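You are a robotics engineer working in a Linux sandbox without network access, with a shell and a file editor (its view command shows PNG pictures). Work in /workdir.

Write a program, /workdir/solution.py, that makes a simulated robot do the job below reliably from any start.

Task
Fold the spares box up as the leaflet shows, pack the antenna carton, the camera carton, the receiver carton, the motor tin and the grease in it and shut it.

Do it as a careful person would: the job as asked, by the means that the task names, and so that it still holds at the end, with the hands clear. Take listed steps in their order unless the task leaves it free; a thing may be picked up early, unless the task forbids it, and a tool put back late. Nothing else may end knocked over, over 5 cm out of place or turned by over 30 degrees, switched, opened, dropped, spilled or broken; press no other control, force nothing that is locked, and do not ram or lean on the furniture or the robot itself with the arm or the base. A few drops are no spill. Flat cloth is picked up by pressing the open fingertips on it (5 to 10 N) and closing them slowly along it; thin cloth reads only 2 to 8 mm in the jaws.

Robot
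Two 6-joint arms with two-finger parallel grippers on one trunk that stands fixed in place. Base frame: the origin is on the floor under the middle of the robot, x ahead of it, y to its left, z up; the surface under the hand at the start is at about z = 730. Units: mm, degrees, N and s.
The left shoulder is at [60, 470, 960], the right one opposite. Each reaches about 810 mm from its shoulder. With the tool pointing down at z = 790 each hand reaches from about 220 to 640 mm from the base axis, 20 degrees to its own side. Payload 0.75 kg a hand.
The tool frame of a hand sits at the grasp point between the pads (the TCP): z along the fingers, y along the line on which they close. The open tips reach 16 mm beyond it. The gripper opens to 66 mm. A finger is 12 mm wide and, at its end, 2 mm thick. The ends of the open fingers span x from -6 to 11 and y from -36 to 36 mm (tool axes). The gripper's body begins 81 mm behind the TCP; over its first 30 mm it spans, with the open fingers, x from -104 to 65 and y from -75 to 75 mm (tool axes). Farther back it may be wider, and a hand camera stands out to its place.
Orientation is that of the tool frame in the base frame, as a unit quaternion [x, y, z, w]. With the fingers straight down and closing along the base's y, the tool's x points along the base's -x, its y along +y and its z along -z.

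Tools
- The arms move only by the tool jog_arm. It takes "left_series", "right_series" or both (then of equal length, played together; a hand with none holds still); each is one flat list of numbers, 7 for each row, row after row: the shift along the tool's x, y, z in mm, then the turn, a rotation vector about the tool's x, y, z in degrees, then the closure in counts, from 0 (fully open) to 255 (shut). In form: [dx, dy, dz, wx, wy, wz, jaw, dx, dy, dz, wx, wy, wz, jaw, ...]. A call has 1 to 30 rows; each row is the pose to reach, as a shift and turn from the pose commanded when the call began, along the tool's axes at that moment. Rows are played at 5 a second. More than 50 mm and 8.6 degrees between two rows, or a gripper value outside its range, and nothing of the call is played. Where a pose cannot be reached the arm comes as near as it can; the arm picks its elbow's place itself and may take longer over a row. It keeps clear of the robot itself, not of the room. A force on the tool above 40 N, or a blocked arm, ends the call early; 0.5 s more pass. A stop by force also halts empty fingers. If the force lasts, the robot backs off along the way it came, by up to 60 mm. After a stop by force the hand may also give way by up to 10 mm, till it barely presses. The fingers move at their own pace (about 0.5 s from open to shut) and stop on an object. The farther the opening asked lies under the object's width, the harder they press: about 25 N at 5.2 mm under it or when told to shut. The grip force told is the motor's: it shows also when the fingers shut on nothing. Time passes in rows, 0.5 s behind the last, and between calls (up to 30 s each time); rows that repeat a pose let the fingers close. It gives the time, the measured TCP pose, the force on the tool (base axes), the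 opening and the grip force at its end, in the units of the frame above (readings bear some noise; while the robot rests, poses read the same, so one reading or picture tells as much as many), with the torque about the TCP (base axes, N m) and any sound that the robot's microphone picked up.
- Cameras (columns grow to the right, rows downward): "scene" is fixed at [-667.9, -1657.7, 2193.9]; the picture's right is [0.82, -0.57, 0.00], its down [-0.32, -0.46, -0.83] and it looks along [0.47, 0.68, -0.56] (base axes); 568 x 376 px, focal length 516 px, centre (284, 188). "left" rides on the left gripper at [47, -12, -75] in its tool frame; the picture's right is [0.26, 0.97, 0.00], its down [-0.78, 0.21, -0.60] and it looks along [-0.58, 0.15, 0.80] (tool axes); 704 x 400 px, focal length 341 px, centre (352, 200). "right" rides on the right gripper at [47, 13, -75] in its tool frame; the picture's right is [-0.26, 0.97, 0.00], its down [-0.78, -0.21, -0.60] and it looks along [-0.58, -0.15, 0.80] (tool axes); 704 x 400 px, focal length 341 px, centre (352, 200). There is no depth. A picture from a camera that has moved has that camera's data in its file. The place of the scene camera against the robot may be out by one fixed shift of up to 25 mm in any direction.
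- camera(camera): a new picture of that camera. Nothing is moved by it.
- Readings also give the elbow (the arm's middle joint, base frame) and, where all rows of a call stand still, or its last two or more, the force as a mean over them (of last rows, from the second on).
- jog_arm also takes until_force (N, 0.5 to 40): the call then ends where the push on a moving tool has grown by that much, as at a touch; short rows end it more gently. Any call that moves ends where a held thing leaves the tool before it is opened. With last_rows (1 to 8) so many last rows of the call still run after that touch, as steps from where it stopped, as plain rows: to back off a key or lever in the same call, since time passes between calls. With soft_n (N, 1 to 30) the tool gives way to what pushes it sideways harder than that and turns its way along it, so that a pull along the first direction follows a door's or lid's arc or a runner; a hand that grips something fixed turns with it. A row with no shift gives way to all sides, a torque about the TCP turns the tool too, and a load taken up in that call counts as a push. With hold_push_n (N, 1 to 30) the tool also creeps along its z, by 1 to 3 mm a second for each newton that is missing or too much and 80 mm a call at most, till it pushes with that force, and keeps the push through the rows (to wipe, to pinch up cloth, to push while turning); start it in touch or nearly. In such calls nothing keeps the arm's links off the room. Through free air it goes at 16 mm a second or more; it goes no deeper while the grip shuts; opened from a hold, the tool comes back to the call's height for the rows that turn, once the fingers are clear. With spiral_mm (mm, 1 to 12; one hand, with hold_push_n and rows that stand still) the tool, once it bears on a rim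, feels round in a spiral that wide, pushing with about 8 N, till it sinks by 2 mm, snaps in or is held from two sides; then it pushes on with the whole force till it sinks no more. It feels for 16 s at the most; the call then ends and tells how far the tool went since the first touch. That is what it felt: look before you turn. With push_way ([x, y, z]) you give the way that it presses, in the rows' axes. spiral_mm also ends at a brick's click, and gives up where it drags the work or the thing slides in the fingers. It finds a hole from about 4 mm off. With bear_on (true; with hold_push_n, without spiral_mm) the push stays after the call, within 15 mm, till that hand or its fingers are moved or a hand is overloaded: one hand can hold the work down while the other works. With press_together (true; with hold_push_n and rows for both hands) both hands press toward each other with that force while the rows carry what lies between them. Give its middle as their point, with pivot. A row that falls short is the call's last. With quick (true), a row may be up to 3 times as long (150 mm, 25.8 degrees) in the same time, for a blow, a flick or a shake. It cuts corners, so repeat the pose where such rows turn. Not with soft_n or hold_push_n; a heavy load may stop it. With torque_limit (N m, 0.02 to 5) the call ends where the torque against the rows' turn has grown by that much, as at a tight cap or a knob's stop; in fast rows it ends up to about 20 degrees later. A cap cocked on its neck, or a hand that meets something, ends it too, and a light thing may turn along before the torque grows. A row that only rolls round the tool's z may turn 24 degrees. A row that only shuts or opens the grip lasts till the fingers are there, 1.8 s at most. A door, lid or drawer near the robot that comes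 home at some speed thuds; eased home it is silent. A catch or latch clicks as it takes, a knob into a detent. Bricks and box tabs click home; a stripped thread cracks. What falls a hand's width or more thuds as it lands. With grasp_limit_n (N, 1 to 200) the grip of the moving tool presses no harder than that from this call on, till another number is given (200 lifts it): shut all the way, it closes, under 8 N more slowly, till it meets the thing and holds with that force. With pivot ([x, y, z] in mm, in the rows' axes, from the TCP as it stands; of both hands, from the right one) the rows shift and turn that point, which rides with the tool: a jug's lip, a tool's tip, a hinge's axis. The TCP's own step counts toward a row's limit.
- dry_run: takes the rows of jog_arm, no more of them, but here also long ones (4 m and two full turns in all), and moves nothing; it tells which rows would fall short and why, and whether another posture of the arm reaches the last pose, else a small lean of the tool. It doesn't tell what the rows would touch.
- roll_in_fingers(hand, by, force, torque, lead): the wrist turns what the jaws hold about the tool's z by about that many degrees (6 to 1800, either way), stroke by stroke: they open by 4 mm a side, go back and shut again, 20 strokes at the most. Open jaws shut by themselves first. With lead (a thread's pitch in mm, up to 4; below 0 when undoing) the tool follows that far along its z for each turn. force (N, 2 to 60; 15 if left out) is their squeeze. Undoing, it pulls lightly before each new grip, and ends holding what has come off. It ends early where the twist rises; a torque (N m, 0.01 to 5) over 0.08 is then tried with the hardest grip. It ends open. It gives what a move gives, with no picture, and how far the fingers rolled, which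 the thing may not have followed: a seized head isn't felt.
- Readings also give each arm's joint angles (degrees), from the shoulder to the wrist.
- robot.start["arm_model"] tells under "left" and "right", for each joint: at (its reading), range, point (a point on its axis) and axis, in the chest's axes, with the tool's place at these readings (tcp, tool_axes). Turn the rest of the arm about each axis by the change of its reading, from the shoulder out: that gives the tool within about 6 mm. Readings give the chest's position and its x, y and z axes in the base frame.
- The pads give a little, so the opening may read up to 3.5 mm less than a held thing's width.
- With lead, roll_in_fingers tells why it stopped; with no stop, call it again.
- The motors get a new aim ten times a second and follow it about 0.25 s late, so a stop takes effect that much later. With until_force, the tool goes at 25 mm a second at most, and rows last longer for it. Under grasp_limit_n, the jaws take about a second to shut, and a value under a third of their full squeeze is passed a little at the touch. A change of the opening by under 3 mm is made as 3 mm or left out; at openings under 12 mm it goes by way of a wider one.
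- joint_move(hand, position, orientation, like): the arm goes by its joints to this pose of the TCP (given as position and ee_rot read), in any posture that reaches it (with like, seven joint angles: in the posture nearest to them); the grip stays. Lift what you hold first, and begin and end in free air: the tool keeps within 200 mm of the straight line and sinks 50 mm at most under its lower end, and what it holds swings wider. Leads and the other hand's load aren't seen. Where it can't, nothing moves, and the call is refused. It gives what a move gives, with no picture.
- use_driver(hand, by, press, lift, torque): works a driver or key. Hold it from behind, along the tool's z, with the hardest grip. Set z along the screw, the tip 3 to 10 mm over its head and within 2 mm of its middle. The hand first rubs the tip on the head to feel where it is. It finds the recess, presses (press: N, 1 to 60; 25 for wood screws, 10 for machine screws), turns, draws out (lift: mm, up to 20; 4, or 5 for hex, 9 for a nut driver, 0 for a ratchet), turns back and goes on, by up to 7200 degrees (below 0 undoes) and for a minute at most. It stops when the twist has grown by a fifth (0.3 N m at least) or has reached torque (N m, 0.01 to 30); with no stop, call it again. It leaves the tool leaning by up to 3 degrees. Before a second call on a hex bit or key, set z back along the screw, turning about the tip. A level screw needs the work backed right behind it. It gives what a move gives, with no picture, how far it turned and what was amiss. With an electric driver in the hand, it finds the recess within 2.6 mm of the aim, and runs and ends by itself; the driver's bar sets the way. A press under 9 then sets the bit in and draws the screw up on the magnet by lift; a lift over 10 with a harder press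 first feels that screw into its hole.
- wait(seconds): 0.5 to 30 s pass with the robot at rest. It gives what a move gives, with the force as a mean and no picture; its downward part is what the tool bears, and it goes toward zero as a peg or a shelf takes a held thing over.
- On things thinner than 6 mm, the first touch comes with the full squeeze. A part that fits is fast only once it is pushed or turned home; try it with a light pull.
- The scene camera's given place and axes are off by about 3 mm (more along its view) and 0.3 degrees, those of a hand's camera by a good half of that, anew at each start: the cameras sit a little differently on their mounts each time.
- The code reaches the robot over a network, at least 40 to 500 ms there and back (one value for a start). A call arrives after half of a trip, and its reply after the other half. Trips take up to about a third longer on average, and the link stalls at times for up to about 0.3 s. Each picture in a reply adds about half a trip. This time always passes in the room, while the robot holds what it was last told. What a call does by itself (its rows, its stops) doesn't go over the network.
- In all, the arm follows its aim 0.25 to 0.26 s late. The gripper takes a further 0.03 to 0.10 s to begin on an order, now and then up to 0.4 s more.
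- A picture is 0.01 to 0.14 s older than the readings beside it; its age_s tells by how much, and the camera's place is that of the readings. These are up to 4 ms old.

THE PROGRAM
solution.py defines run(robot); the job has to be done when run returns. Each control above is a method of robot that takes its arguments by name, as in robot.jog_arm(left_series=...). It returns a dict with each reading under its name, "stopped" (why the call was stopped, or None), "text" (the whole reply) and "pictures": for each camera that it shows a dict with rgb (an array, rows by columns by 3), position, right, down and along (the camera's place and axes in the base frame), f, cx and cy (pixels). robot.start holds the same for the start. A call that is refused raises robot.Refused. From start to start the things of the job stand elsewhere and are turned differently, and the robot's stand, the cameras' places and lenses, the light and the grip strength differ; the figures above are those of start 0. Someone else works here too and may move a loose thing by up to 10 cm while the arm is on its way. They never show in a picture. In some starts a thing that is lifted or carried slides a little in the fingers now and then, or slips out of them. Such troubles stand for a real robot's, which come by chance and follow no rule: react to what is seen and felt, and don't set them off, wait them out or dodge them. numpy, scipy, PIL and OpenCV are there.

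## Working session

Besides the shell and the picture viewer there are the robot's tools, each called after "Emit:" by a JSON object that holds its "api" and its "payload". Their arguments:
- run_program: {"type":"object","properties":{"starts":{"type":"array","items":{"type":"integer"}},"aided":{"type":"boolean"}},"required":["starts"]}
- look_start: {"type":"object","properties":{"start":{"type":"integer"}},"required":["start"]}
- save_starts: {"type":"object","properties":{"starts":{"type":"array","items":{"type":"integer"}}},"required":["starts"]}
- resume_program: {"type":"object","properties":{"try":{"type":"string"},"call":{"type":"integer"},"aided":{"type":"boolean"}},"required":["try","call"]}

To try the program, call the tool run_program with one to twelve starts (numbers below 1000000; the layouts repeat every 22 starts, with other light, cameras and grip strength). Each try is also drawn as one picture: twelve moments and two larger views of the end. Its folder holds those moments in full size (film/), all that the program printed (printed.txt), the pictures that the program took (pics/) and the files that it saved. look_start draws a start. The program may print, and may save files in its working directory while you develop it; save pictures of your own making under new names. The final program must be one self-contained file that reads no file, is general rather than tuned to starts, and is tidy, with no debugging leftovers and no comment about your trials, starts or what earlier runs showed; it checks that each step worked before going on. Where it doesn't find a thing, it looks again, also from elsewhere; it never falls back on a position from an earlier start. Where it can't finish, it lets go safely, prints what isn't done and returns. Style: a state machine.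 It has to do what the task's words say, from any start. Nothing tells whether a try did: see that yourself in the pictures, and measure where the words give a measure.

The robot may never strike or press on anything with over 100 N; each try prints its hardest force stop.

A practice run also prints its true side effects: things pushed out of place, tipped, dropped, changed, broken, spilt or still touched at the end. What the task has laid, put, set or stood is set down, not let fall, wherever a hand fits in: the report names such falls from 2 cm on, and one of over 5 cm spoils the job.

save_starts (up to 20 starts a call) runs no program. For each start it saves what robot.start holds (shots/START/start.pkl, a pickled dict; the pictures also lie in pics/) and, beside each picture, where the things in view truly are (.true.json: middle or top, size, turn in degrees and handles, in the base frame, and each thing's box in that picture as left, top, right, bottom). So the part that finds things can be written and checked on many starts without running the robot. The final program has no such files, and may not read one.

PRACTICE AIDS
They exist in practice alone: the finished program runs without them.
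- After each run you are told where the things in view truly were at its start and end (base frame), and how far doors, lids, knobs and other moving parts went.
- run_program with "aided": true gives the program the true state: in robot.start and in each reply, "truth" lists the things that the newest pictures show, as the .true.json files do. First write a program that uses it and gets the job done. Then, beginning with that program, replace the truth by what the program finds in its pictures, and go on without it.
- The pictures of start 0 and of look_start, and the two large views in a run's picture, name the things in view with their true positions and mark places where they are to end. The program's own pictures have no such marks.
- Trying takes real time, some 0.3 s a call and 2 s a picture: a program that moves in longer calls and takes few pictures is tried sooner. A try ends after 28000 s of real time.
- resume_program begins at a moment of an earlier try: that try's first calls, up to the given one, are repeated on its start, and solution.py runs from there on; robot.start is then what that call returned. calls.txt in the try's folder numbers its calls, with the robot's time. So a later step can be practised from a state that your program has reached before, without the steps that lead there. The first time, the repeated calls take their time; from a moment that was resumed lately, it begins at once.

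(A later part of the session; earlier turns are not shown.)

Emit:
{"api": "run_program", "payload": {"starts": [206,207,210,211], "aided": true}}

```text
start 206: the program ran to its end; ended at 1397 s after 673 calls; force stops 0; side effects: none; picture: runs/075_start206/film.png
truly, at the start (base frame, mm): spares box middle [304.0, 112.0, 731.0], turned -109.0 degrees; antenna carton middle [350.0, -247.0, 740.0], turned 80.0 degrees; spares box inside top [306.0, 112.0, 733.0], turned -109.0 degrees; camera carton middle [339.0, 300.0, 740.0], turned -122.0 degrees; receiver carton middle [470.0, 269.0, 739.0], turned -137.0 degrees; motor tin middle [405.0, -129.0, 741.0], turned -40.0 degrees; grease middle [418.0, -203.0, 740.0], turned -121.0 degrees; spares box left side middle [340.0, 215.0, 731.0], turned to 0.0 degrees (shut 90.0, open 0.0); spares box left back ear middle [419.0, 187.0, 731.0], turned to 0.0 degrees (shut 90.0, open 0.0); spares box left front ear middle [258.0, 244.0, 731.0], turned to -0.0 degrees (shut 90.0, open 0.0); spares box back wall middle [383.0, 84.0, 731.0], turned to -0.0 degrees (shut 90.0, open 0.0); spares box front wall middle [224.0, 140.0, 731.0], turned to -0.0 degrees (shut 90.0, open 0.0); spares box left lid wing middle [493.0, 150.0, 731.0], turned to 0.0 degrees (shut 90.0, open 0.0); spares box right back ear middle [347.0, -18.0, 731.0], turned to 0.0 degrees (shut 90.0, open 0.0); spares box wall top middle [200.0, 149.0, 731.0], turned to -0.0 degrees (shut 90.0, open 0.0); spares box right lid wing middle [428.0, -36.0, 731.0], turned to 0.0 degrees (shut 90.0, open 0.0)
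truly, at the end (base frame, mm): spares box middle [327.0, -21.0, 731.0], turned -1.0 degrees; spares box inside top [327.0, -20.0, 733.0], turned -1.0 degrees; race tray middle [268.0, -380.0, 742.0], turned -90.0 degrees; spares box wall top middle [326.0, -80.0, 776.0], turned to 93.5 degrees (shut 90.0, open 0.0); spares box front wall middle [326.0, -83.0, 754.0], turned to 89.4 degrees (shut 90.0, open 0.0); spares box inner wall middle [326.0, -76.0, 754.0], turned to 85.6 degrees (shut 90.0, open 0.0); spares box lid flap middle [326.0, -72.0, 758.0], turned to 86.5 degrees (shut 90.0, open 0.0); spares box back wall middle [327.0, 41.0, 754.0], turned to 87.2 degrees (shut 90.0, open 0.0); spares box left back ear middle [266.0, 38.0, 754.0], turned to 89.4 degrees (shut 90.0, open 0.0); spares box lid middle [327.0, -14.0, 776.0], turned to 92.9 degrees (shut 90.0, open 0.0); spares box right lid wing middle [408.0, -18.0, 760.0], turned to 92.0 degrees (shut 90.0, open 0.0); spares box right side middle [413.0, -22.0, 754.0], turned to 89.8 degrees (shut 90.0, open 0.0); spares box left lid wing middle [246.0, -16.0, 760.0], turned to 95.2 degrees (shut 90.0, open 0.0); spares box left side middle [240.0, -20.0, 754.0], turned to 89.8 degrees (shut 90.0, open 0.0)
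truly, parts that move: spares box left side turns from 90 (shut) to 0 (open) degrees: 0 at the start, -0.1 to 161.3 on the way, 89.8 at the end; spares box left back ear turns from 90 (shut) to 0 (open) degrees: 0 at the start, -78.9 to 172 on the way, 89.4 at the end; spares box left front ear turns from 90 (shut) to 0 (open) degrees: -0 at the start, -78.8 to 150 on the way, 89.6 at the end; spares box back wall turns from 90 (shut) to 0 (open) degrees: -0 at the start, -0.1 to 90.6 on the way, 87.2 at the end; spares box front wall turns from 90 (shut) to 0 (open) degrees: -0 at the start, -0 to 90.6 on the way, 89.4 at the end; spares box left lid wing turns from 90 (shut) to 0 (open) degrees: 0 at the start, 0 to 172 on the way, 95.2 at the end; spares box right back ear turns from 90 (shut) to 0 (open) degrees: 0 at the start, -78.9 to 172 on the way, 89.4 at the end; spares box wall top turns from 90 (shut) to 0 (open) degrees: -0 at the start, -0.4 to 97.5 on the way, 93.5 at the end
#61 Trouble while trying to make room for folding: the antenna carton is not well in the fingers
#623 Trouble while trying to shut the lid: stopped in row 4 (right hand): the held thing left the tool; the commanded pose is now the measured one
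#624 Trouble while letting go: stopped in row 1 (right hand): the held thing left the tool; the commanded pose is now the measured one
#672 The box is folded, packed and shut.
DONE t=1397 CAL1 CLE7 SID3 EAR7 HEM6 FLA4 WIN4 PAC6 SHU5

start 207: the program ran to its end; ended at 1140 s after 535 calls; force stops 0; side effects: none; picture: runs/075_start207/film.png
truly, at the start (base frame, mm): spares box middle [341.0, 108.0, 731.0], turned -65.0 degrees; antenna carton middle [532.0, -78.0, 740.0], turned 34.0 degrees; spares box inside top [342.0, 109.0, 733.0], turned -65.0 degrees; camera carton middle [348.0, 329.0, 740.0], turned -67.0 degrees; receiver carton middle [426.0, 341.0, 739.0], turned -27.0 degrees; motor tin middle [389.0, -97.0, 741.0], turned -158.0 degrees; grease middle [440.0, -240.0, 740.0], turned -39.0 degrees; spares box right front ear middle [308.0, -27.0, 731.0], turned to -0.0 degrees (shut 90.0, open 0.0); spares box left back ear middle [371.0, 242.0, 731.0], turned to 0.0 degrees (shut 90.0, open 0.0); spares box right side middle [387.0, 9.0, 731.0], turned to 0.0 degrees (shut 90.0, open 0.0); spares box left side middle [295.0, 207.0, 731.0], turned to 0.0 degrees (shut 90.0, open 0.0); spares box back wall middle [417.0, 144.0, 731.0], turned to -0.0 degrees (shut 90.0, open 0.0); spares box left lid wing middle [450.0, 268.0, 731.0], turned to 0.0 degrees (shut 90.0, open 0.0); spares box lid middle [489.0, 177.0, 731.0], turned to -0.0 degrees (shut 90.0, open 0.0); spares box left front ear middle [216.0, 171.0, 731.0], turned to -0.0 degrees (shut 90.0, open 0.0); spares box right back ear middle [462.0, 45.0, 731.0], turned to 0.0 degrees (shut 90.0, open 0.0)
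truly, at the end (base frame, mm): spares box middle [326.0, -36.0, 731.0], turned 0.0 degrees; spares box inside top [326.0, -35.0, 733.0], turned 0.0 degrees; race tray middle [318.0, -330.0, 742.0], turned -90.0 degrees; spares box wall top middle [326.0, -95.0, 776.0], turned to 93.9 degrees (shut 90.0, open 0.0); spares box front wall middle [326.0, -98.0, 754.0], turned to 89.4 degrees (shut 90.0, open 0.0); spares box inner wall middle [326.0, -91.0, 754.0], turned to 85.2 degrees (shut 90.0, open 0.0); spares box lid flap middle [326.0, -87.0, 758.0], turned to 86.6 degrees (shut 90.0, open 0.0); spares box lid middle [326.0, -29.0, 776.0], turned to 92.9 degrees (shut 90.0, open 0.0); spares box right lid wing middle [407.0, -32.0, 760.0], turned to 93.2 degrees (shut 90.0, open 0.0); spares box right side middle [413.0, -36.0, 754.0], turned to 89.8 degrees (shut 90.0, open 0.0); spares box back wall middle [326.0, 26.0, 754.0], turned to 87.2 degrees (shut 90.0, open 0.0); spares box left lid wing middle [245.0, -32.0, 760.0], turned to 93.2 degrees (shut 90.0, open 0.0); spares box left side middle [240.0, -36.0, 754.0], turned to 90.0 degrees (shut 90.0, open 0.0); spares box left back ear middle [265.0, 22.0, 754.0], turned to 89.4 degrees (shut 90.0, open 0.0); box leaflet middle [739.0, 155.0, 863.0], turned -83.0 degrees
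truly, parts that move: spares box right front ear turns from 90 (shut) to 0 (open) degrees: -0 at the start, -78.9 to 151.2 on the way, 89.6 at the end; spares box left back ear turns from 90 (shut) to 0 (open) degrees: 0 at the start, -78.8 to 172 on the way, 89.4 at the end; spares box right side turns from 90 (shut) to 0 (open) degrees: 0 at the start, 0 to 161.5 on the way, 89.8 at the end; spares box left side turns from 90 (shut) to 0 (open) degrees: 0 at the start, -0.1 to 161.6 on the way, 90 at the end; spares box back wall turns from 90 (shut) to 0 (open) degrees: -0 at the start, -0.2 to 90.7 on the way, 87.2 at the end; spares box left lid wing turns from 90 (shut) to 0 (open) degrees: 0 at the start, 0 to 169.9 on the way, 93.2 at the end; spares box lid turns from 90 (shut) to 0 (open) degrees: -0 at the start, -0.2 to 92.9 on the way, 92.9 at the end; spares box left front ear turns from 90 (shut) to 0 (open) degrees: -0 at the start, -78.9 to 148.8 on the way, 89.6 at the end
#82 Trouble while trying to make room for folding: the grease is not well in the fingers
#534 The box is folded, packed and shut.
DONE t=1140 CAL1 CLE4 SID3 EAR7 HEM5 FLA2 WIN4 PAC6 SHU4

start 210: the program ran to its end; ended at 1474 s after 605 calls; force stops 0; side effects: none; picture: runs/075_start210/film.png
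truly, at the start (base frame, mm): spares box middle [315.0, 42.0, 731.0], turned -67.0 degrees; antenna carton middle [488.0, -126.0, 740.0], turned 122.0 degrees; spares box inside top [317.0, 42.0, 733.0], turned -67.0 degrees; camera carton middle [452.0, 325.0, 740.0], turned 91.0 degrees; receiver carton middle [401.0, 259.0, 739.0], turned 17.0 degrees; motor tin middle [383.0, -235.0, 741.0], turned 108.0 degrees; grease middle [564.0, -152.0, 740.0], turned 144.0 degrees; spares box left back ear middle [349.0, 175.0, 731.0], turned to 0.0 degrees (shut 90.0, open 0.0); spares box left side middle [272.0, 142.0, 731.0], turned to 0.0 degrees (shut 90.0, open 0.0); spares box back wall middle [393.0, 75.0, 731.0], turned to -0.0 degrees (shut 90.0, open 0.0); spares box right front ear middle [279.0, -93.0, 731.0], turned to -0.0 degrees (shut 90.0, open 0.0); spares box left lid wing middle [428.0, 198.0, 731.0], turned to 0.0 degrees (shut 90.0, open 0.0); spares box right side middle [359.0, -59.0, 731.0], turned to 0.0 degrees (shut 90.0, open 0.0); spares box left front ear middle [192.0, 107.0, 731.0], turned to -0.0 degrees (shut 90.0, open 0.0); spares box lid middle [465.0, 107.0, 731.0], turned to -0.0 degrees (shut 90.0, open 0.0); spares box front wall middle [238.0, 8.0, 731.0], turned to -0.0 degrees (shut 90.0, open 0.0)
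truly, at the end (base frame, mm): spares box middle [322.0, -30.0, 731.0], turned -2.0 degrees; spares box inside top [322.0, -28.0, 733.0], turned -2.0 degrees; race tray middle [268.0, -380.0, 742.0], turned -90.0 degrees; spares box wall top middle [321.0, -88.0, 776.0], turned to 91.4 degrees (shut 90.0, open 0.0); spares box front wall middle [321.0, -92.0, 754.0], turned to 89.3 degrees (shut 90.0, open 0.0); spares box inner wall middle [321.0, -84.0, 754.0], turned to 87.7 degrees (shut 90.0, open 0.0); spares box lid flap middle [321.0, -80.0, 752.0], turned to 84.0 degrees (shut 90.0, open 0.0); spares box back wall middle [324.0, 33.0, 754.0], turned to 87.4 degrees (shut 90.0, open 0.0); spares box lid middle [323.0, -23.0, 774.0], turned to 95.6 degrees (shut 90.0, open 0.0); spares box left back ear middle [263.0, 31.0, 754.0], turned to 89.4 degrees (shut 90.0, open 0.0); spares box right side middle [409.0, -32.0, 754.0], turned to 90.0 degrees (shut 90.0, open 0.0); spares box right lid wing middle [403.0, -27.0, 757.0], turned to 95.7 degrees (shut 90.0, open 0.0); spares box left side middle [236.0, -27.0, 754.0], turned to 89.9 degrees (shut 90.0, open 0.0); spares box left lid wing middle [242.0, -22.0, 757.0], turned to 93.8 degrees (shut 90.0, open 0.0)
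truly, parts that move: spares box left back ear turns from 90 (shut) to 0 (open) degrees: 0 at the start, -78.8 to 172 on the way, 89.4 at the end; spares box left side turns from 90 (shut) to 0 (open) degrees: 0 at the start, -0.1 to 161.6 on the way, 89.9 at the end; spares box back wall turns from 90 (shut) to 0 (open) degrees: -0 at the start, -0.1 to 90.7 on the way, 87.4 at the end; spares box right front ear turns from 90 (shut) to 0 (open) degrees: -0 at the start, -78.8 to 152.1 on the way, 89.6 at the end; spares box left lid wing turns from 90 (shut) to 0 (open) degrees: 0 at the start, 0 to 167.3 on the way, 93.8 at the end; spares box right side turns from 90 (shut) to 0 (open) degrees: 0 at the start, 0 to 161.4 on the way, 90 at the end; spares box left front ear turns from 90 (shut) to 0 (open) degrees: -0 at the start, -78.9 to 150.4 on the way, 89.6 at the end; spares box lid turns from 90 (shut) to 0 (open) degrees: -0 at the start, -0.3 to 95.7 on the way, 95.6 at the end
#604 The box is folded, packed and shut.
DONE t=1474 CAL1 CLE5 SID3 EAR7 HEM4 FLA6 WIN4 PAC6 SHU4

start 211: the program ran to its end; ended at 1242 s after 567 calls; force stops 0; side effects: none; picture: runs/075_start211/film.png
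truly, at the start (base frame, mm): spares box middle [369.0, 60.0, 731.0], turned -78.0 degrees; antenna carton middle [406.0, -144.0, 740.0], turned -11.0 degrees; spares box inside top [371.0, 60.0, 733.0], turned -78.0 degrees; camera carton middle [626.0, 300.0, 740.0], turned -178.0 degrees; receiver carton middle [427.0, 270.0, 739.0], turned 29.0 degrees; motor tin middle [581.0, -152.0, 741.0], turned 175.0 degrees; grease middle [481.0, -224.0, 740.0], turned -106.0 degrees; spares box right side middle [391.0, -47.0, 731.0], turned to 0.0 degrees (shut 90.0, open 0.0); spares box right front ear middle [306.0, -64.0, 731.0], turned to -0.0 degrees (shut 90.0, open 0.0); spares box left side middle [347.0, 167.0, 731.0], turned to 0.0 degrees (shut 90.0, open 0.0); spares box left front ear middle [262.0, 149.0, 731.0], turned to -0.0 degrees (shut 90.0, open 0.0); spares box right back ear middle [473.0, -29.0, 731.0], turned to 0.0 degrees (shut 90.0, open 0.0); spares box front wall middle [286.0, 43.0, 731.0], turned to -0.0 degrees (shut 90.0, open 0.0); spares box left back ear middle [429.0, 184.0, 731.0], turned to 0.0 degrees (shut 90.0, open 0.0); spares box wall top middle [261.0, 37.0, 731.0], turned to -0.0 degrees (shut 90.0, open 0.0); spares box back wall middle [451.0, 77.0, 731.0], turned to -0.0 degrees (shut 90.0, open 0.0)
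truly, at the end (base frame, mm): spares box middle [323.0, -40.0, 731.0], turned -1.0 degrees; spares box inside top [323.0, -38.0, 733.0], turned -1.0 degrees; race tray middle [368.0, -380.0, 742.0], turned -90.0 degrees; spares box wall top middle [322.0, -99.0, 776.0], turned to 94.1 degrees (shut 90.0, open 0.0); spares box front wall middle [322.0, -102.0, 754.0], turned to 89.4 degrees (shut 90.0, open 0.0); spares box inner wall middle [322.0, -95.0, 754.0], turned to 85.0 degrees (shut 90.0, open 0.0); spares box lid flap middle [322.0, -90.0, 756.0], turned to 85.6 degrees (shut 90.0, open 0.0); spares box lid middle [323.0, -33.0, 775.0], turned to 94.0 degrees (shut 90.0, open 0.0); spares box back wall middle [324.0, 23.0, 754.0], turned to 87.3 degrees (shut 90.0, open 0.0); spares box right side middle [409.0, -42.0, 754.0], turned to 89.9 degrees (shut 90.0, open 0.0); spares box right lid wing middle [404.0, -37.0, 759.0], turned to 93.7 degrees (shut 90.0, open 0.0); spares box left side middle [236.0, -39.0, 754.0], turned to 90.0 degrees (shut 90.0, open 0.0); spares box left lid wing middle [242.0, -34.0, 759.0], turned to 92.7 degrees (shut 90.0, open 0.0); spares box left back ear middle [263.0, 19.0, 754.0], turned to 89.4 degrees (shut 90.0, open 0.0)
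truly, parts that move: spares box right side turns from 90 (shut) to 0 (open) degrees: 0 at the start, 0 to 161.7 on the way, 89.9 at the end; spares box right front ear turns from 90 (shut) to 0 (open) degrees: -0 at the start, -78.9 to 147.7 on the way, 89.6 at the end; spares box left side turns from 90 (shut) to 0 (open) degrees: 0 at the start, 0 to 161 on the way, 90 at the end; spares box left front ear turns from 90 (shut) to 0 (open) degrees: -0 at the start, -78.4 to 152.7 on the way, 89.6 at the end; spares box right back ear turns from 90 (shut) to 0 (open) degrees: 0 at the start, -78.9 to 172 on the way, 89.4 at the end; spares box front wall turns from 90 (shut) to 0 (open) degrees: -0 at the start, -0 to 90.6 on the way, 89.4 at the end; spares box left back ear turns from 90 (shut) to 0 (open) degrees: 0 at the start, -78.4 to 172 on the way, 89.4 at the end; spares box wall top turns from 90 (shut) to 0 (open) degrees: -0 at the start, -0 to 97.7 on the way, 94.1 at the end
#566 The box is folded, packed and shut.
DONE t=1242 CAL1 CLE6 SID3 EAR7 HEM5 FLA2 WIN5 PAC6 SHU4
```

```bash
cd /workdir && cat tr.sh; ls runs/075_start206; W=190 ./tr.sh 075_start206 | tail -75
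```

```text
#!/bin/bash
# tr.sh [run folder or latest] : compact trace
d=${1:-$(ls -d /workdir/runs/* | tail -1)}; [ -d "$d" ] || d=/workdir/runs/$d
sed 's/prepare\///; s/hem_bench\///' $d/trace.txt | grep -v -E "(go/go|rest/go|let_go/rest|inspect/look) \|[LR] e=[^|]* g=[0-9.]*$" | cut -c1-${W:-175}
calls.txt
ckpt.pkl
film
film.png
im_005.png
im_007.png
im_009.png
im_011.png
im_013.png
im_015.png
im_018.png
im_020.png
im_023.png
im_025.png
im_027.png
im_029.png
im_031.png
im_034.png
im_036.png
im_038.png
im_040.png
im_043.png
im_045.png
im_048.png
im_050.png
im_052.png
im_054.png
im_056.png
im_066.png
im_068.png
im_070.png
im_082.png
im_084.png
im_096.png
im_098.png
im_110.png
im_113.png
im_125.png
im_127.png
im_139.png
im_141.png
im_152.png
im_165.png
im_173.png
im_195.png
im_208.png
im_216.png
im_238.png
im_247.png
im_256.png
im_266.png
im_275.png
im_284.png
im_293.png
im_302.png
im_307.png
im_315.png
im_322.png
im_333.png
im_345.png
im_363.png
im_371.png
im_381.png
im_412.png
im_422.png
im_431.png
im_442.png
im_447.png
im_457.png
im_465.png
im_476.png
im_487.png
im_498.png
im_518.png
im_530.png
im_533.png
im_547.png
im_550.png
im_564.png
im_566.png
im_580.png
im_583.png
im_597.png
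im_599.png
im_613.png
im_632.png
im_646.png
im_660.png
im_672.png
joints.pkl
pics
printed.txt
shots.pkl
solution.py
trace.txt
#590 1223s pack/move |R e=[-3.5 0.8 -1.8] F=[-8 -10 0] g=44.5 motor=[367 3 808]@-41
#591 1224s pack/move/lower |R e=[2.9 -1.6 -1.1] F=[2 3 2] g=44.5 motor=[373 1 794]@-41/1
#592 1225s pack/move/lower |R e=[0.4 0.3 0.6] F=[1 1 2] g=44.5 motor=[370 3 782]@-41
#593 1226s pack/move/lower |R e=[0.3 0.5 1.8] F=[2 2 3] g=44.5 motor=[370 3 770]@-41/1
#594 1228s pack/move/lower |R e=[0.2 0.3 2.5] F=[0 -2 9] g=44.5 motor=[370 3 744]@-42/1
#595 1230s pack/move |R e=[0.0 2.0 0.3] F=[2 2 -4] g=51.5 camera=[369 -47 743]@-180 receiver=[317 -39 742]@-90
== PACK 4 at call 595
  #597 fit trust=0.992 0.1s err=[0.2 -1.1 -1.0] LFE:84/90 RFE:84/90 LBE:97/91 WT:88/94 IW:89/85 FLAP:63/65 LW:93/96
  #597 antenna carton [281 -24 733] err=[0.7 0.0] -1
  #597 camera carton [374 -53 733] err=[0.5 -1.6] -1
  #597 receiver carton [323 -45 733] err=[0.7 -1.2] 1
  #597 motor tin [376 -2 733] err=[0.9 0.0] 0
#598 1242s move/approach/go |R e=[-1.0 -1.6 -1.6] F=[2 -0 3] g=63.4
  #599 grease [529 -392 730] err=[-2.4 -3.5] 0
#600 1244s move/take/go |R e=[-1.1 1.5 0.5] F=[-8 -2 2] g=52.4
#601 1245s move/take/lower |R e=[0.4 -0.4 1.5] F=[2 0 2] g=52.4
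#602 1246s move/take/lower |R e=[0.5 -0.1 -0.5] F=[1 0 4] g=52.4
#603 1247s move/take/lower |R e=[-0.0 0.2 0.1] F=[2 0 2] g=52.4
#604 1249s pack/move/take |R e=[0.0 -0.3 -0.1] F=[-3 -2 5] g=34.7
#605 1251s pack/move |R e=[-0.6 -0.5 -1.0] F=[2 0 -5] g=34.7 grease=[526 -384 807]@-121/1
#606 1257s pack/move |R e=[-1.4 -1.4 -2.8] F=[-7 -12 1] g=34.7 grease=[316 13 806]@-122/1
#607 1257s pack/move/lower |R e=[1.9 3.1 2.5] F=[-3 -5 1] g=34.7 grease=[320 18 797]@-122/1
#608 1258s pack/move/lower |R e=[0.9 2.1 1.6] F=[1 2 2] g=34.7 grease=[318 17 783]@-122/1
#609 1259s pack/move/lower |R e=[0.5 1.9 1.2] F=[2 2 2] g=34.7 grease=[318 16 769]@-122/1
#610 1261s pack/move/lower |R e=[-1.1 -1.5 1.8] F=[-5 -9 8] g=34.7 grease=[316 12 743]@-122
#611 1264s pack/move |R e=[0.7 -0.1 0.6] F=[0 0 -4] g=40.9
== PACK 5 at call 611
  #613 fit trust=0.992 0.1s err=[0.1 0.2 -1.1] LFE:84/90 RFE:83/90 LBE:97/91 WT:86/94 IW:89/85 LW:91/96
  #613 antenna carton [281 -24 733] err=[0.6 -0.2] -1
  #613 camera carton [375 -53 733] err=[0.7 -2.0] -1
  #613 receiver carton [323 -45 733] err=[1.4 -1.5] -1
  #613 motor tin [376 -2 733] err=[0.9 0.5] 0
  #613 grease [321 8 733] err=[0.5 -1.2] 0
== SHUT 0 at call 613
#618 1280s raise_back/back_the_box |R e=[1.4 -0.0 -0.4] F=[-5 -6 12] g=8.6 camera=[369 -45 743]@-180 grease=[316 14 743]@-122 LFE=91 RFE=91
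#619 1281s back_the_box/press/press |R e=[1.4 0.1 -0.9] F=[-5 -8 19] g=9.2 FW=91
#620 1283s crease_back/go/go |L e=[1.4 1.3 1.9] F=[-3 2 3] g=33.5 box=[329 -22 731]@90
#621 1284s crease_back/go/go |L e=[0.7 0.4 -0.8] F=[2 0 3] g=33.5 receiver=[317 -37 742]@-90
#622 1287s raise_back/crease_back |L e=[2.6 2.0 0.8] F=[-1 4 2] g=1.8 antenna=[276 -18 743]@89 camera=[370 -45 743]@180 FLAP=64
#623 1289s raise_back/crease_back |L e=[3.3 83.4 -85.2] F=[2 -1 -0] g=1.8 STOPPED stopped in row 4 (right hand): the held thing left the tool; the commanded pose  camera=[370 -44 744]@-180 m
PRINT Trouble while trying to shut the lid: stopped in row 4 (right hand): the held thing left the tool; the commanded pose is now the measured one
#624 1290s let_go |L e=[0.3 -8.9 -44.0] F=[1 0 1] g=20.0 STOPPED stopped in row 1 (right hand): the held thing left the tool; the commanded pose  box=[331 -20 731]@89 antenna=[276 -16 743]@8
PRINT Trouble while letting go: stopped in row 1 (right hand): the held thing left the tool; the commanded pose is now the measured one
#625 1292s let_go |L e=[-2.1 -2.5 -2.4] F=[1 -1 -4] g=19.8 LID=0 FLAP=66
#626 1294s let_go |R e=[0.7 -1.0 -0.3] F=[5 4 -6] g=19.6
#628 1296s let_go/rest/swing |L e=[-4.6 1.5 2.6] F=[-2 0 -4] g=19.8
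#630 1300s let_go/rest/swing |R e=[-3.3 -3.0 4.6] F=[-2 -1 -3] g=19.6
== SHUT 1 at call 630
  #632 fit trust=0.993 0.2s err=[-0.6 0.4 -1.2] LFE:84/90 RFE:83/90 LBE:97/91 WT:85/94 IW:89/86 BW:-1/-0 LID:1/0 LW:90/96
#636 1313s raise_back/back_the_box |R e=[3.0 0.9 -0.6] F=[-3 -4 10] g=9.0 box=[332 -15 731]@89 antenna=[277 -12 743]@89 camera=[371 -38 743]@180 receiver=[319 -31 742]@-91 motor=[373 11 744]
#637 1314s back_the_box/press/press |R e=[3.1 1.2 -1.0] F=[0 -1 14] g=9.5
#638 1315s back_the_box/press/press |R e=[3.1 0.8 -1.4] F=[-1 -2 20] g=10.3
#641 1321s raise_back/crease_back |L e=[2.1 1.4 -3.0] F=[-3 4 4] g=1.8 camera=[371 -40 743]@180 FW=91
#642 1324s raise_back/crease_back |L e=[2.1 0.8 1.6] F=[-4 9 -2] g=1.8 LID=11 FLAP=52
#643 1327s raise_back/crease_back |L e=[2.7 3.3 -3.0] F=[5 -2 -2] g=1.8 LID=3 FLAP=64
#644 1329s raise_back/crease_back |L e=[0.6 2.5 -3.7] F=[0 -0 -4] g=23.8 LID=0
== SHUT 2 at call 644
  #646 fit trust=0.995 0.2s err=[0.5 0.3 -0.6] LFE:84/90 RFE:83/90 LBE:97/91 WT:85/94 IW:89/86 BW:17/-0 LID:1/0 LW:90/96
#650 1345s shut |L e=[-1.9 28.2 39.9] F=[0 0 3] g=47.3 BW=91 LID=10
#651 1347s shut |L e=[-2.3 -0.9 1.1] F=[0 6 -0] g=60.8 LID=64
#652 1350s shut |L e=[-2.2 -2.1 2.1] F=[1 0 -2] g=61.0 |R e=[1.3 -1.0 -1.9] F=[0 -0 -4] g=0.0 box=[332 -17 731]@89 motor=[373 9 744]@-43 FW=89
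#653 1354s shut |L e=[-7.2 -6.5 2.7] F=[-3 10 7] g=58.3 |R e=[-2.2 2.5 -1.5] F=[0 -3 2] g=0.0 box=[329 -22 731]@89 antenna=[274 -18 743]@89 camera=[368 -45 743]@180 receiver=[316 -37 742]@-9
#654 1355s shut |L e=[-9.2 -5.2 -1.6] F=[-1 3 4] g=58.7 |R e=[0.4 -0.1 -2.4] F=[4 4 -6] g=0.0 box=[327 -21 731]@89 antenna=[272 -18 743]@89 camera=[367 -45 743]@-180 receiver=[314 -37 742]@-
#655 1356s shut |L e=[-9.0 -2.7 -2.8] F=[-4 5 4] g=56.0 LBE=89 BW=87 RBE=89 LID=92 FLAP=88
#656 1360s shut |L e=[-1.8 -0.7 1.0] F=[5 -6 -4] g=65.7
== SHUT 3 at call 658
  #660 fit trust=0.997 0.8s err=[-0.4 -1.0 -0.0] LFE:85/90 RFE:85/90 LBE:97/89 WT:85/94 IW:89/86 BW:87/87 LID:90/92 FLAP:88/88 LW:90/95
#665 1382s seat_lid |R e=[2.6 0.2 2.3] F=[2 3 4] g=23.9
#666 1382s seat_lid/press/press |R e=[2.2 -0.3 1.3] F=[2 3 9] g=23.9 LID=93 FLAP=87
#667 1383s seat_lid/press/press |R e=[2.2 -0.5 1.3] F=[-0 -1 14] g=23.8
#668 1384s seat_lid/press/press |R e=[2.2 -0.5 1.2] F=[1 2 20] g=23.8
== SHUT 4 at call 670
  #672 fit trust=0.997 0.2s err=[-0.1 -1.2 -0.1] LFE:86/90 RFE:86/90 LBE:97/89 WT:85/94 IW:89/86 LID:92/93 LW:90/95
PRINT The box is folded, packed and shut.
END DONE t=1397 CAL1 CLE7 SID3 EAR7 HEM6 FLA4 WIN4 PAC6 SHU5
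```

```bash
cd /workdir && cat src/1_geo.py
```

```text
"""Folds the spares box, packs the five spares in it and shuts it.

The hand cameras first measure the flat card from several postures, which calibrates both arms. After that every
move is planned in the box's own frame (u towards the lid, v to its left, z up from the table) and is checked by
fitting a hinged model of the card to a new picture. Units are mm, degrees and N.
"""
from collections import Counter, namedtuple
from dataclasses import dataclass
from enum import Enum
from itertools import product

import cv2
import numpy as np
from scipy.spatial.transform import Rotation

TABLE = 730.0
STAND_FRONT, STAND_BOTTOM, STAND_TOP = 176.0, 775.0, 838.0
SIGN = {"left": 1, "right": -1}
OTHER = {"left": "right", "right": "left"}


class Trouble(Exception):
    """A step did not work out."""


class LostHold(Trouble):
    """What the fingers held has left them."""


# ---------------------------------------------------------------------------------------------------- geometry

def frame(shift=(0, 0, 0), turn=(0, 0, 0)):
    pose = np.eye(4)
    pose[:3, :3] = cv2.Rodrigues(np.radians(np.asarray(turn, float)))[0]
    pose[:3, 3] = shift
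    return pose


def at(x, y, z):
    return frame((x, y, z))


def rx(angle):
    return frame(turn=(angle, 0, 0))


def ry(angle):
    return frame(turn=(0, angle, 0))


def rz(angle):
    return frame(turn=(0, 0, angle))


def on_table(x, y, yaw=0.0):
    return frame((x, y, TABLE), (0, 0, yaw))


def yaw_of(pose):
    return float(np.degrees(np.arctan2(pose[1, 0], pose[0, 0])))


def inverse(pose):
    result = np.eye(4)
    result[:3, :3] = pose[:3, :3].T
    result[:3, 3] = -pose[:3, :3].T @ pose[:3, 3]
    return result


def apply(pose, points):
    return np.asarray(points, float) @ pose[:3, :3].T + pose[:3, 3]


def step_between(start, end):
    """Shift and rotation vector that lead from one pose to another, in the axes of the first."""
    step = inverse(start) @ end
    return np.r_[step[:3, 3], Rotation.from_matrix(step[:3, :3]).as_rotvec(degrees=True)]


def apart(start, end):
    step = step_between(start, end)
    return np.linalg.norm(step[:3]), np.linalg.norm(step[3:])


def blend(start, end, share):
    step = step_between(start, end) * share
    return start @ frame(step[:3], step[3:])


def raised(pose, height):
    return at(0, 0, height) @ pose


def glide(start, end, parts=6):
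    """Level poses along a straight line, turning the shorter way about the vertical."""
    turn = (yaw_of(end) - yaw_of(start) + 180) % 360 - 180
    return [frame(start[:3, 3] + (end[:3, 3] - start[:3, 3]) * share, (0, 0, yaw_of(start) + turn * share))
            for share in np.linspace(0, 1, parts + 1)]


def ray(angle):
    """Direction (y, z) of a panel that lay towards -y and has been folded by this angle."""
    return np.array([-np.cos(np.radians(angle)), np.sin(np.radians(angle))])


def tween(keys, parts):
    """The key rows with evenly spaced rows between them."""
    keys = np.array(keys, float)
    return [keys[0]] + [a + (b - a) * k / parts for a, b in zip(keys, keys[1:]) for k in range(1, parts + 1)]


def block(xs, ys, zs):
    return np.array(list(product(xs, ys, zs)), float)


def common_area(*solids):
    """The area that two convex solids share when seen from above."""
    return cv2.intersectConvexConvex(*(cv2.convexHull(solid[:, :2].astype(np.float32)) for solid in solids))[0]


DOWN = ry(180)
MIRROR = np.diag([1.0, -1.0, 1.0, 1.0])
FINGERTIPS = at(-3, 0, -16)


# -------------------------------------------------------------------------------------------------------- arms

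def finger_solids(gap):
    finger = [np.vstack([block((-2, 9), (0, 2.5), (17.5,)), block((-27, 27), (5, 26), (-47,))]),
              block((-27, 29), (5, 30), (-72, -47))]
    return [(part + (0, gap / 2, 0)) * (1, s, 1) for part in finger for s in (1, -1)]


HAND_SOLIDS = [block((-26, 28), (-80, 80), (-101, -69)), block((-107, -30), (-25, 25), (-148, -92)),
               block((25, 70), (-33, 33), (-100, -64)), block((-40, 40), (-40, 40), (-260, -98))]


class Arm:
    """One arm's kinematics, as built and as calibrated."""

    UPPER, FOREARM, WRIST = np.array([59.55, 0.0, 300.0]), 300.0, 199.7
    RANGE = np.array([[-175, 175], [-104, 70], [18, 178], [-175, 175], [8, 126], [-175, 175]], float)
    # Expected errors of: joint zeros, shoulder place and tilt, elbow, forearm, camera place and axes.
    SPREAD = np.array([.8, .4, .5, 2.5, 2, 2.5, 4, 4, 4, .3, .3] + [1.4] * 6 + [1.6] * 3 + [.15] * 3)
    PERFECT = np.zeros(len(SPREAD))

    def __init__(self, name):
        self.shoulder = np.array([60.0, 470.0 * SIGN[name], 960.0])
        self.sense = np.array([-SIGN[name], 1, 1, -SIGN[name], 1, -SIGN[name]])
        self.errors = self.PERFECT.copy()

    def links(self, joints, errors):
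        a = (joints + errors[:6]) * self.sense
        chain = [frame(self.shoulder + errors[6:9], (*errors[9:11], 0)) @ rz(a[0])]
        for link in (ry(a[1]), frame(self.UPPER + errors[11:14], (0, a[2] - 90, 0)),
                     frame(errors[14:17] + (self.FOREARM, 0, 0), (a[3], 0, 0)), ry(a[4]),
                     frame((self.WRIST, 0, 0), (a[5], 0, 0)), ry(90)):
            chain.append(chain[-1] @ link)
        return chain

    def read_pose(self, joints):
        return self.links(joints, self.PERFECT)[-1]

    def true_pose(self, joints):
        return self.links(joints, self.errors)[-1]

    def camera(self, joints, mount, errors=None):
        errors = self.errors if errors is None else errors
        return self.links(joints, errors)[-1] @ mount @ frame(errors[17:20], errors[20:23])

    def read_joints(self, pose, side=1):
        """Joint angles at which the arm would read this pose, with the wrist bent to this side."""
        wrist = pose[:3, 3] - self.WRIST * pose[:3, 2] - self.shoulder
        upper, crank = np.linalg.norm(self.UPPER), np.degrees(np.arctan2(self.UPPER[0], self.UPPER[2]))
        span = np.clip(np.linalg.norm(wrist), 20, upper + self.FOREARM - 1e-6)
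        waist = np.degrees(np.arctan2(wrist[1], wrist[0]))
        rise = np.degrees(np.arctan2(wrist[2], np.hypot(wrist[0], wrist[1])))
        spread = np.degrees(np.arccos((upper ** 2 + span ** 2 - self.FOREARM ** 2) / (2 * upper * span)))
        bend = np.degrees(np.arccos((upper ** 2 + self.FOREARM ** 2 - span ** 2) / (2 * upper * self.FOREARM)))
        shoulder, elbow = 90 - rise - spread - crank, 180 - bend + crank
        r = inverse(rz(waist) @ ry(shoulder + elbow - 90)) @ pose @ ry(-90)
        pitch = np.degrees(np.arccos(np.clip(r[0, 0], -1, 1)))
        roll, spin = np.degrees(np.arctan2(side * r[[1, 0], [0, 1]], side * r[[2, 0], [0, 2]] * (-1, 1)))
        return self.sense * (waist, shoulder, elbow, roll, side * pitch, spin)

    def solve(self, pose):
        """Joint readings at which the tool truly has this pose; a pose out of reach gives a stretched arm."""
        goal = pose
        for _ in range(3):
            joints = self.read_joints(goal) - self.errors[:6]
            goal = goal @ inverse(self.true_pose(joints)) @ pose
        return joints

    def margin(self, joints):
        """Degrees left to the nearest joint limit or to a straight wrist."""
        return min(np.min(joints - self.RANGE[:, 0]), np.min(self.RANGE[:, 1] - joints))

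    def within_reach(self, pose):
        """The pose, drawn in towards the shoulder if the arm is too short for it."""
        inward = (self.shoulder - pose[:3, 3]) * (1, 1, 0) / 100
        nearer = (at(*inward * percent) @ pose for percent in range(12))
        return next((each for each in nearer if self.margin(self.solve(each)) > 1), pose)

    def room(self, poses, gap=66):
        """The least margin along a path: degrees to a joint limit, or mm to the stand that the robot keeps clear of."""
        path = np.array([self.solve(pose) for pose in poses])
        if np.any(np.abs(np.diff(path, axis=0)) > 70):
            return -99.0
        points = np.vstack([(solid[:, None] * share + solid * (1 - share)).reshape(-1, 3)
                            for solid in HAND_SOLIDS + finger_solids(gap) for share in (0.25, 0.5)])
        x, _, z = np.vstack([apply(self.read_pose(joints), points) for joints in path]).T
        return min(*map(self.margin, path), np.maximum(x - STAND_FRONT, z - STAND_TOP).min())

    def torques(self, joints, force):
        """Joint torques (N m) that make the tool push with this force."""
        chain = self.links(joints, self.errors)
        return self.sense * [np.cross(link[:3, axis], chain[-1][:3, 3] - link[:3, 3]) @ force / 1000
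                             for link, axis in zip(chain, (2, 1, 1, 0, 1, 0))]


@dataclass
class Way:
    """A waypoint: true tool pose, jaw opening, and the force that the tool is to push with (base axes)."""
    pose: np.ndarray
    gap: float
    force: np.ndarray = (0.0, 0.0, 0.0)

    def towards(self, other, share):
        return Way(blend(self.pose, other.pose, share), self.gap + (other.gap - self.gap) * share,
                   np.add(self.force, np.subtract(other.force, self.force) * share))

    def slack(self):
        return Way(self.pose, self.gap)

    def raised(self, height):
        return Way(raised(self.pose, height), self.gap)


class Hand:
    """A hand's readings, and the commands that bring its soft, sticky joints to a waypoint."""

    # The joints' sag and friction in degrees: a constant, and a part for each metre that the arm is stretched out.
    SAG = np.array([[0, 0, .11, 0, 0, 0], [0, 2.15, .85, 0, 0, 0]])
    FRICTION = np.array([[.1, 0, .4, .19, .25, .18], [0, 1.7, 0, 0, 0, 0]])
    STIFFNESS = np.array([1.2, 3.5, 3.8, .8, 2.3, .5])

    def __init__(self, name, reply):
        self.name, self.arm = name, Arm(name)
        self.trend, self.drift = np.zeros(6), np.zeros(6)
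        self.read(reply)
        self.aim = Way(self.pose, self.gap)
        self.halt()

    def read(self, reply):
        turn = Rotation.from_quat(reply[self.name + "_ee_rot"]).as_rotvec(degrees=True)
        self.reading = frame(reply[self.name + "_position"], turn)
        self.joints = self.arm.read_joints(self.reading, 1 if reply[self.name + "_joint angles"][5] > 0 else -1)
        self.gap, self.load = reply[self.name + "_finger_gap"], reply[self.name + "_wrist_force"][2]

    @property
    def pose(self):
        return self.arm.true_pose(self.joints)

    def settle(self):
        """Takes the place where the hand stands as its aim."""
        self.aim = Way(self.pose, self.aim.gap)

    def stretch(self, pose):
        wrist = pose[:3, 3] - Arm.WRIST * pose[:3, 2] - self.arm.shoulder
        return np.array([1, np.hypot(wrist[0], wrist[1]) / 1000])

    def halt(self):
        """Estimates the command that holds a stopped hand where it stands."""
        self.sent = self.arm.read_pose(self.joints - self.stretch(self.reading) @ self.SAG)
        self.sent_is_known = False
        self.settle()

    def commands(self, start, ways):
        joints, result = self.arm.solve(start.pose), []
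        least = min(0.5, self.arm.margin(joints) - 1)
        for way in ways:
            before, joints = joints, self.arm.solve(way.pose)
            if self.arm.margin(joints) < least:
                raise Trouble(f"the {self.name} hand cannot reach {way.pose[:3, 3].round()}")
            self.trend = np.clip(self.trend + (joints - before) / 0.06, -1, 1)
            stretch = self.stretch(way.pose)
            lead = stretch @ self.FRICTION * self.trend + self.arm.torques(joints, way.force) / self.STIFFNESS
            result.append((self.arm.read_pose(joints - stretch @ self.SAG - self.drift + lead), way.gap))
        return result

    def learn(self, joints_before):
        """Takes the lag that is left after a move through free air into account."""
        wanted = self.arm.solve(self.aim.pose)
        moved = (np.abs(self.trend) > 0.99) & (np.abs(wanted - joints_before) > 0.1)
        self.drift = np.clip(self.drift + 0.65 * moved * (self.joints - wanted), -0.8, 0.8)


class Rig:
    """Both hands, and all calls to the robot."""

    def __init__(self, robot):
        self.robot = robot
        self.hands = {name: Hand(name, robot.start) for name in SIGN}
        self.heard = ""

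    def call(self, control, **arguments):
        try:
            reply = getattr(self.robot, control)(**arguments)
        except self.robot.Refused as refusal:
            raise Trouble(f"{control} was refused: {refusal}") from refusal
        if "left_position" in reply:
            for hand in self.hands.values():
                hand.read(reply)
        self.heard += reply.get("heard") or ""
        return reply

    def swing(self, name, pose):
        """A joint move; afterwards the commanded pose is known exactly."""
        hand = self.hands[name]
        joints = hand.arm.solve(pose)
        command = hand.arm.read_pose(joints)
        self.call("joint_move", hand=name, position=command[:3, 3].tolist(),
                  orientation=Rotation.from_matrix(command[:3, :3]).as_quat().tolist(),
                  like=np.insert(joints, 2, 0).tolist())
        hand.sent, hand.sent_is_known, hand.drift = command, True, np.zeros(6)
        hand.settle()

    def play(self, paths, step=25, turn=7, dwell=0, free=False, **options):
        """Runs hands through their waypoints, which are paired one to one. With free, no contact is expected."""
        hands = [self.hands[name] for name in paths]
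        if free:
            for hand in hands:
                hand.settle()
        count = max(len(path) for path in paths.values())
        keys = [[hand.aim, *paths[hand.name]] + paths[hand.name][-1:] * (count - len(paths[hand.name])) for hand in hands]
        dense = [[] for _ in hands]
        for i in range(count):
            size = max(max(*np.divide(apart(key[i].pose, key[i + 1].pose), (step, turn)),
                           np.linalg.norm(np.subtract(key[i + 1].force, key[i].force)) / 6) for key in keys)
            parts = max(1, int(np.ceil(size - 1e-6)))
            for ways, key in zip(dense, keys):
                ways += [key[i].towards(key[i + 1], k / parts) for k in range(1, parts + 1)]
        rows = [hand.commands(hand.aim, ways + ways[-1:] * dwell) for hand, ways in zip(hands, dense)]
        before = [hand.joints for hand in hands]
        for hand, key in zip(hands, keys):
            hand.aim = key[-1]
        self.send(hands, list(zip(*rows)), options)
        if free:
            for hand, joints in zip(hands, before):
                hand.learn(joints)

    def send(self, hands, rows, options):
        """Sends rows of (command, gap), one pair for each hand, in as many calls as they need."""
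        short, last = [], [hand.sent for hand in hands]
        for row in rows:
            parts = 1 + int(max(max(np.divide(apart(a, b), (48, 8.4))) for a, (b, _) in zip(last, row)))
            short += [[(blend(a, b, k / parts), gap) for a, (b, gap) in zip(last, row)] for k in range(1, parts + 1)]
            last = [command for command, _ in row]
        for first in range(0, len(short), 30):
            series = {}
            for hand, column in zip(hands, zip(*short[first:first + 30])):
                series[hand.name + "_series"] = [round(float(value), 3) for command, gap in column for value in
                                                 (*step_between(hand.sent, command), np.clip(255 - gap * 255 / 66, 0, 255))]
                hand.sent = column[-1][0]
            reply = self.call("jog_arm", **series, **options)
            reason = reply["stopped"] or next((key for key in reply if "out of reach" in key), None)
            if reason:
                for hand in self.hands.values():
                    hand.halt()
                raise (LostHold if "left the tool" in reason else Trouble)(reason)

    def insist(self, name, ways, **options):
        """Moves a hand whose fingers may lose their hold on the way; both hands then take up their aims again."""
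        paths = {hand.name: ways if hand.name == name else [hand.aim] for hand in self.hands.values()}
        try:
            self.play({name: ways}, **options)
        except LostHold:
            self.play(paths, **options)

    def press(self, name, ways, limit):
        """Goes on through waypoints one at a time, till the hand reads this much upward force."""
        for way in ways:
            if self.hands[name].load > limit:
                return
            self.play({name: [way]})

    def drag(self, paths, gap):
        """Presses fingertips on something flat and takes it along; the hands' paths of poses have the same length."""
        for name, path in paths.items():
            self.go(name, Way(raised(path[0], 10), gap), exact=gap > 0)
        self.play({name: [Way(path[0], gap)] for name, path in paths.items()}, step=4)
        pulls = {}
        for name, path in paths.items():
            self.press(name, [Way(path[0], gap, (0, 0, -force)) for force in (3, 6, 9)], 12)
            down, along = self.hands[name].aim.force, (path[-1] - path[0])[:3, 3]
            pull = down + 3 * along / (np.linalg.norm(along) + 3)
            pulls[name] = [Way(pose, gap, pull) for pose in path] + [Way(path[-1], gap, down)]
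        self.play(pulls, step=10)
        self.play({name: [Way(raised(self.hands[name].pose, z), gap) for z in (0, 12, 60)] for name in paths}, step=12)

    def route(self, name, goal, clear):
        """Waypoints up to a clear height, over to the goal with all joints turning evenly, and down."""
        hand = self.hands[name]
        start, end = (hand.arm.within_reach(raised(pose, max(0, TABLE + clear + 16 - pose[2, 3])))
                      for pose in (hand.pose, goal.pose))
        first, last = hand.arm.solve(start), hand.arm.solve(end)
        ways = [Way(start, hand.aim.gap)]
        parts = 1 + int(np.abs(last - first).max() / 20)
        for share in np.arange(1, parts) / parts:
            pose = hand.arm.true_pose(first + (last - first) * share)
            dip = start[2, 3] + (end[2, 3] - start[2, 3]) * share - pose[2, 3]
            pose = hand.arm.within_reach(raised(pose, max(dip, 0)))
            ways.append(Way(pose, hand.aim.gap + (goal.gap - hand.aim.gap) * share))
        return ways + [Way(end, goal.gap), goal]

    def go(self, name, *ways, clear=85, exact=True):
        """Travels to the first waypoint from above, on through the others, and corrects what is left."""
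        hand = self.hands[name]
        self.play({name: self.route(name, ways[0], clear) + list(ways[1:])}, step=30, turn=8, free=True)
        for _ in range(2 * exact):
            if apart(hand.pose, hand.aim.pose)[0] > 1.2:
                self.play({name: [hand.aim]}, free=True)

    def lower(self, name, way, *heights):
        """Comes straight down to a waypoint, and makes up for the lag that shows at each of these heights."""
        for height in heights:
            self.play({name: [way.raised(height)]}, step=12, free=True)
        self.play({name: [way]}, step=8)

    def rest(self, *names):
        """Eases hands off what they touch and takes them out of the way."""
        for name in names:
            hand, home = self.hands[name], at(330, 300 * SIGN[name], 930) @ rx(-15 * SIGN[name]) @ DOWN
            if np.any(hand.aim.force):
                hand.settle()
                self.play({name: [hand.aim, hand.aim.raised(10)]}, step=10)
            if apart(hand.pose, home)[0] > 25:
                self.go(name, Way(home, hand.aim.gap), clear=130, exact=False)
            if not hand.sent_is_known:
                self.swing(name, raised(home, 12))


class Bench:
    """Writes a hand's moves in a frame whose -y points to that hand's side, as for the right hand."""

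    def __init__(self, rig, name, pose):
        self.rig, self.hand, self.pose = rig, rig.hands[name], pose
        self.flip = MIRROR if name == "left" else np.eye(4)

    def go(self, *ways, **options):
        self.rig.go(self.hand.name, *ways, **options)

    def play(self, *ways, **options):
        self.rig.play({self.hand.name: list(ways)}, **options)

    def insist(self, *ways, **options):
        self.rig.insist(self.hand.name, list(ways), **options)

    def press(self, ways, limit):
        self.rig.press(self.hand.name, ways, limit)

    def way(self, tool, gap, force=(0, 0)):
        axes = self.pose @ self.flip
        return Way(axes @ tool @ self.flip, gap, axes[:3, 1:3] @ force)

    def tips(self, point, lean, gap, force=(0, 0), offset=0.0):
        """Puts the middle of the fingertips at (y, z); the hand leans to its own side."""
        return self.way(at(0, *point) @ rx(lean) @ DOWN @ FINGERTIPS @ at(0, -offset, 0), gap, force)

    def outer(self, point, lean, gap, force=(0, 0)):
        return self.tips(point, lean, gap, force, -gap / 2)

    def inner(self, point, lean, gap, force=(0, 0)):
        return self.tips(point, lean, gap, force, gap / 2 + 1)

    def outer_place(self):
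        tool = self.flip @ inverse(self.pose) @ self.hand.pose @ self.flip
        return apply(tool, (3, -self.hand.gap / 2, 16))[1:]
```

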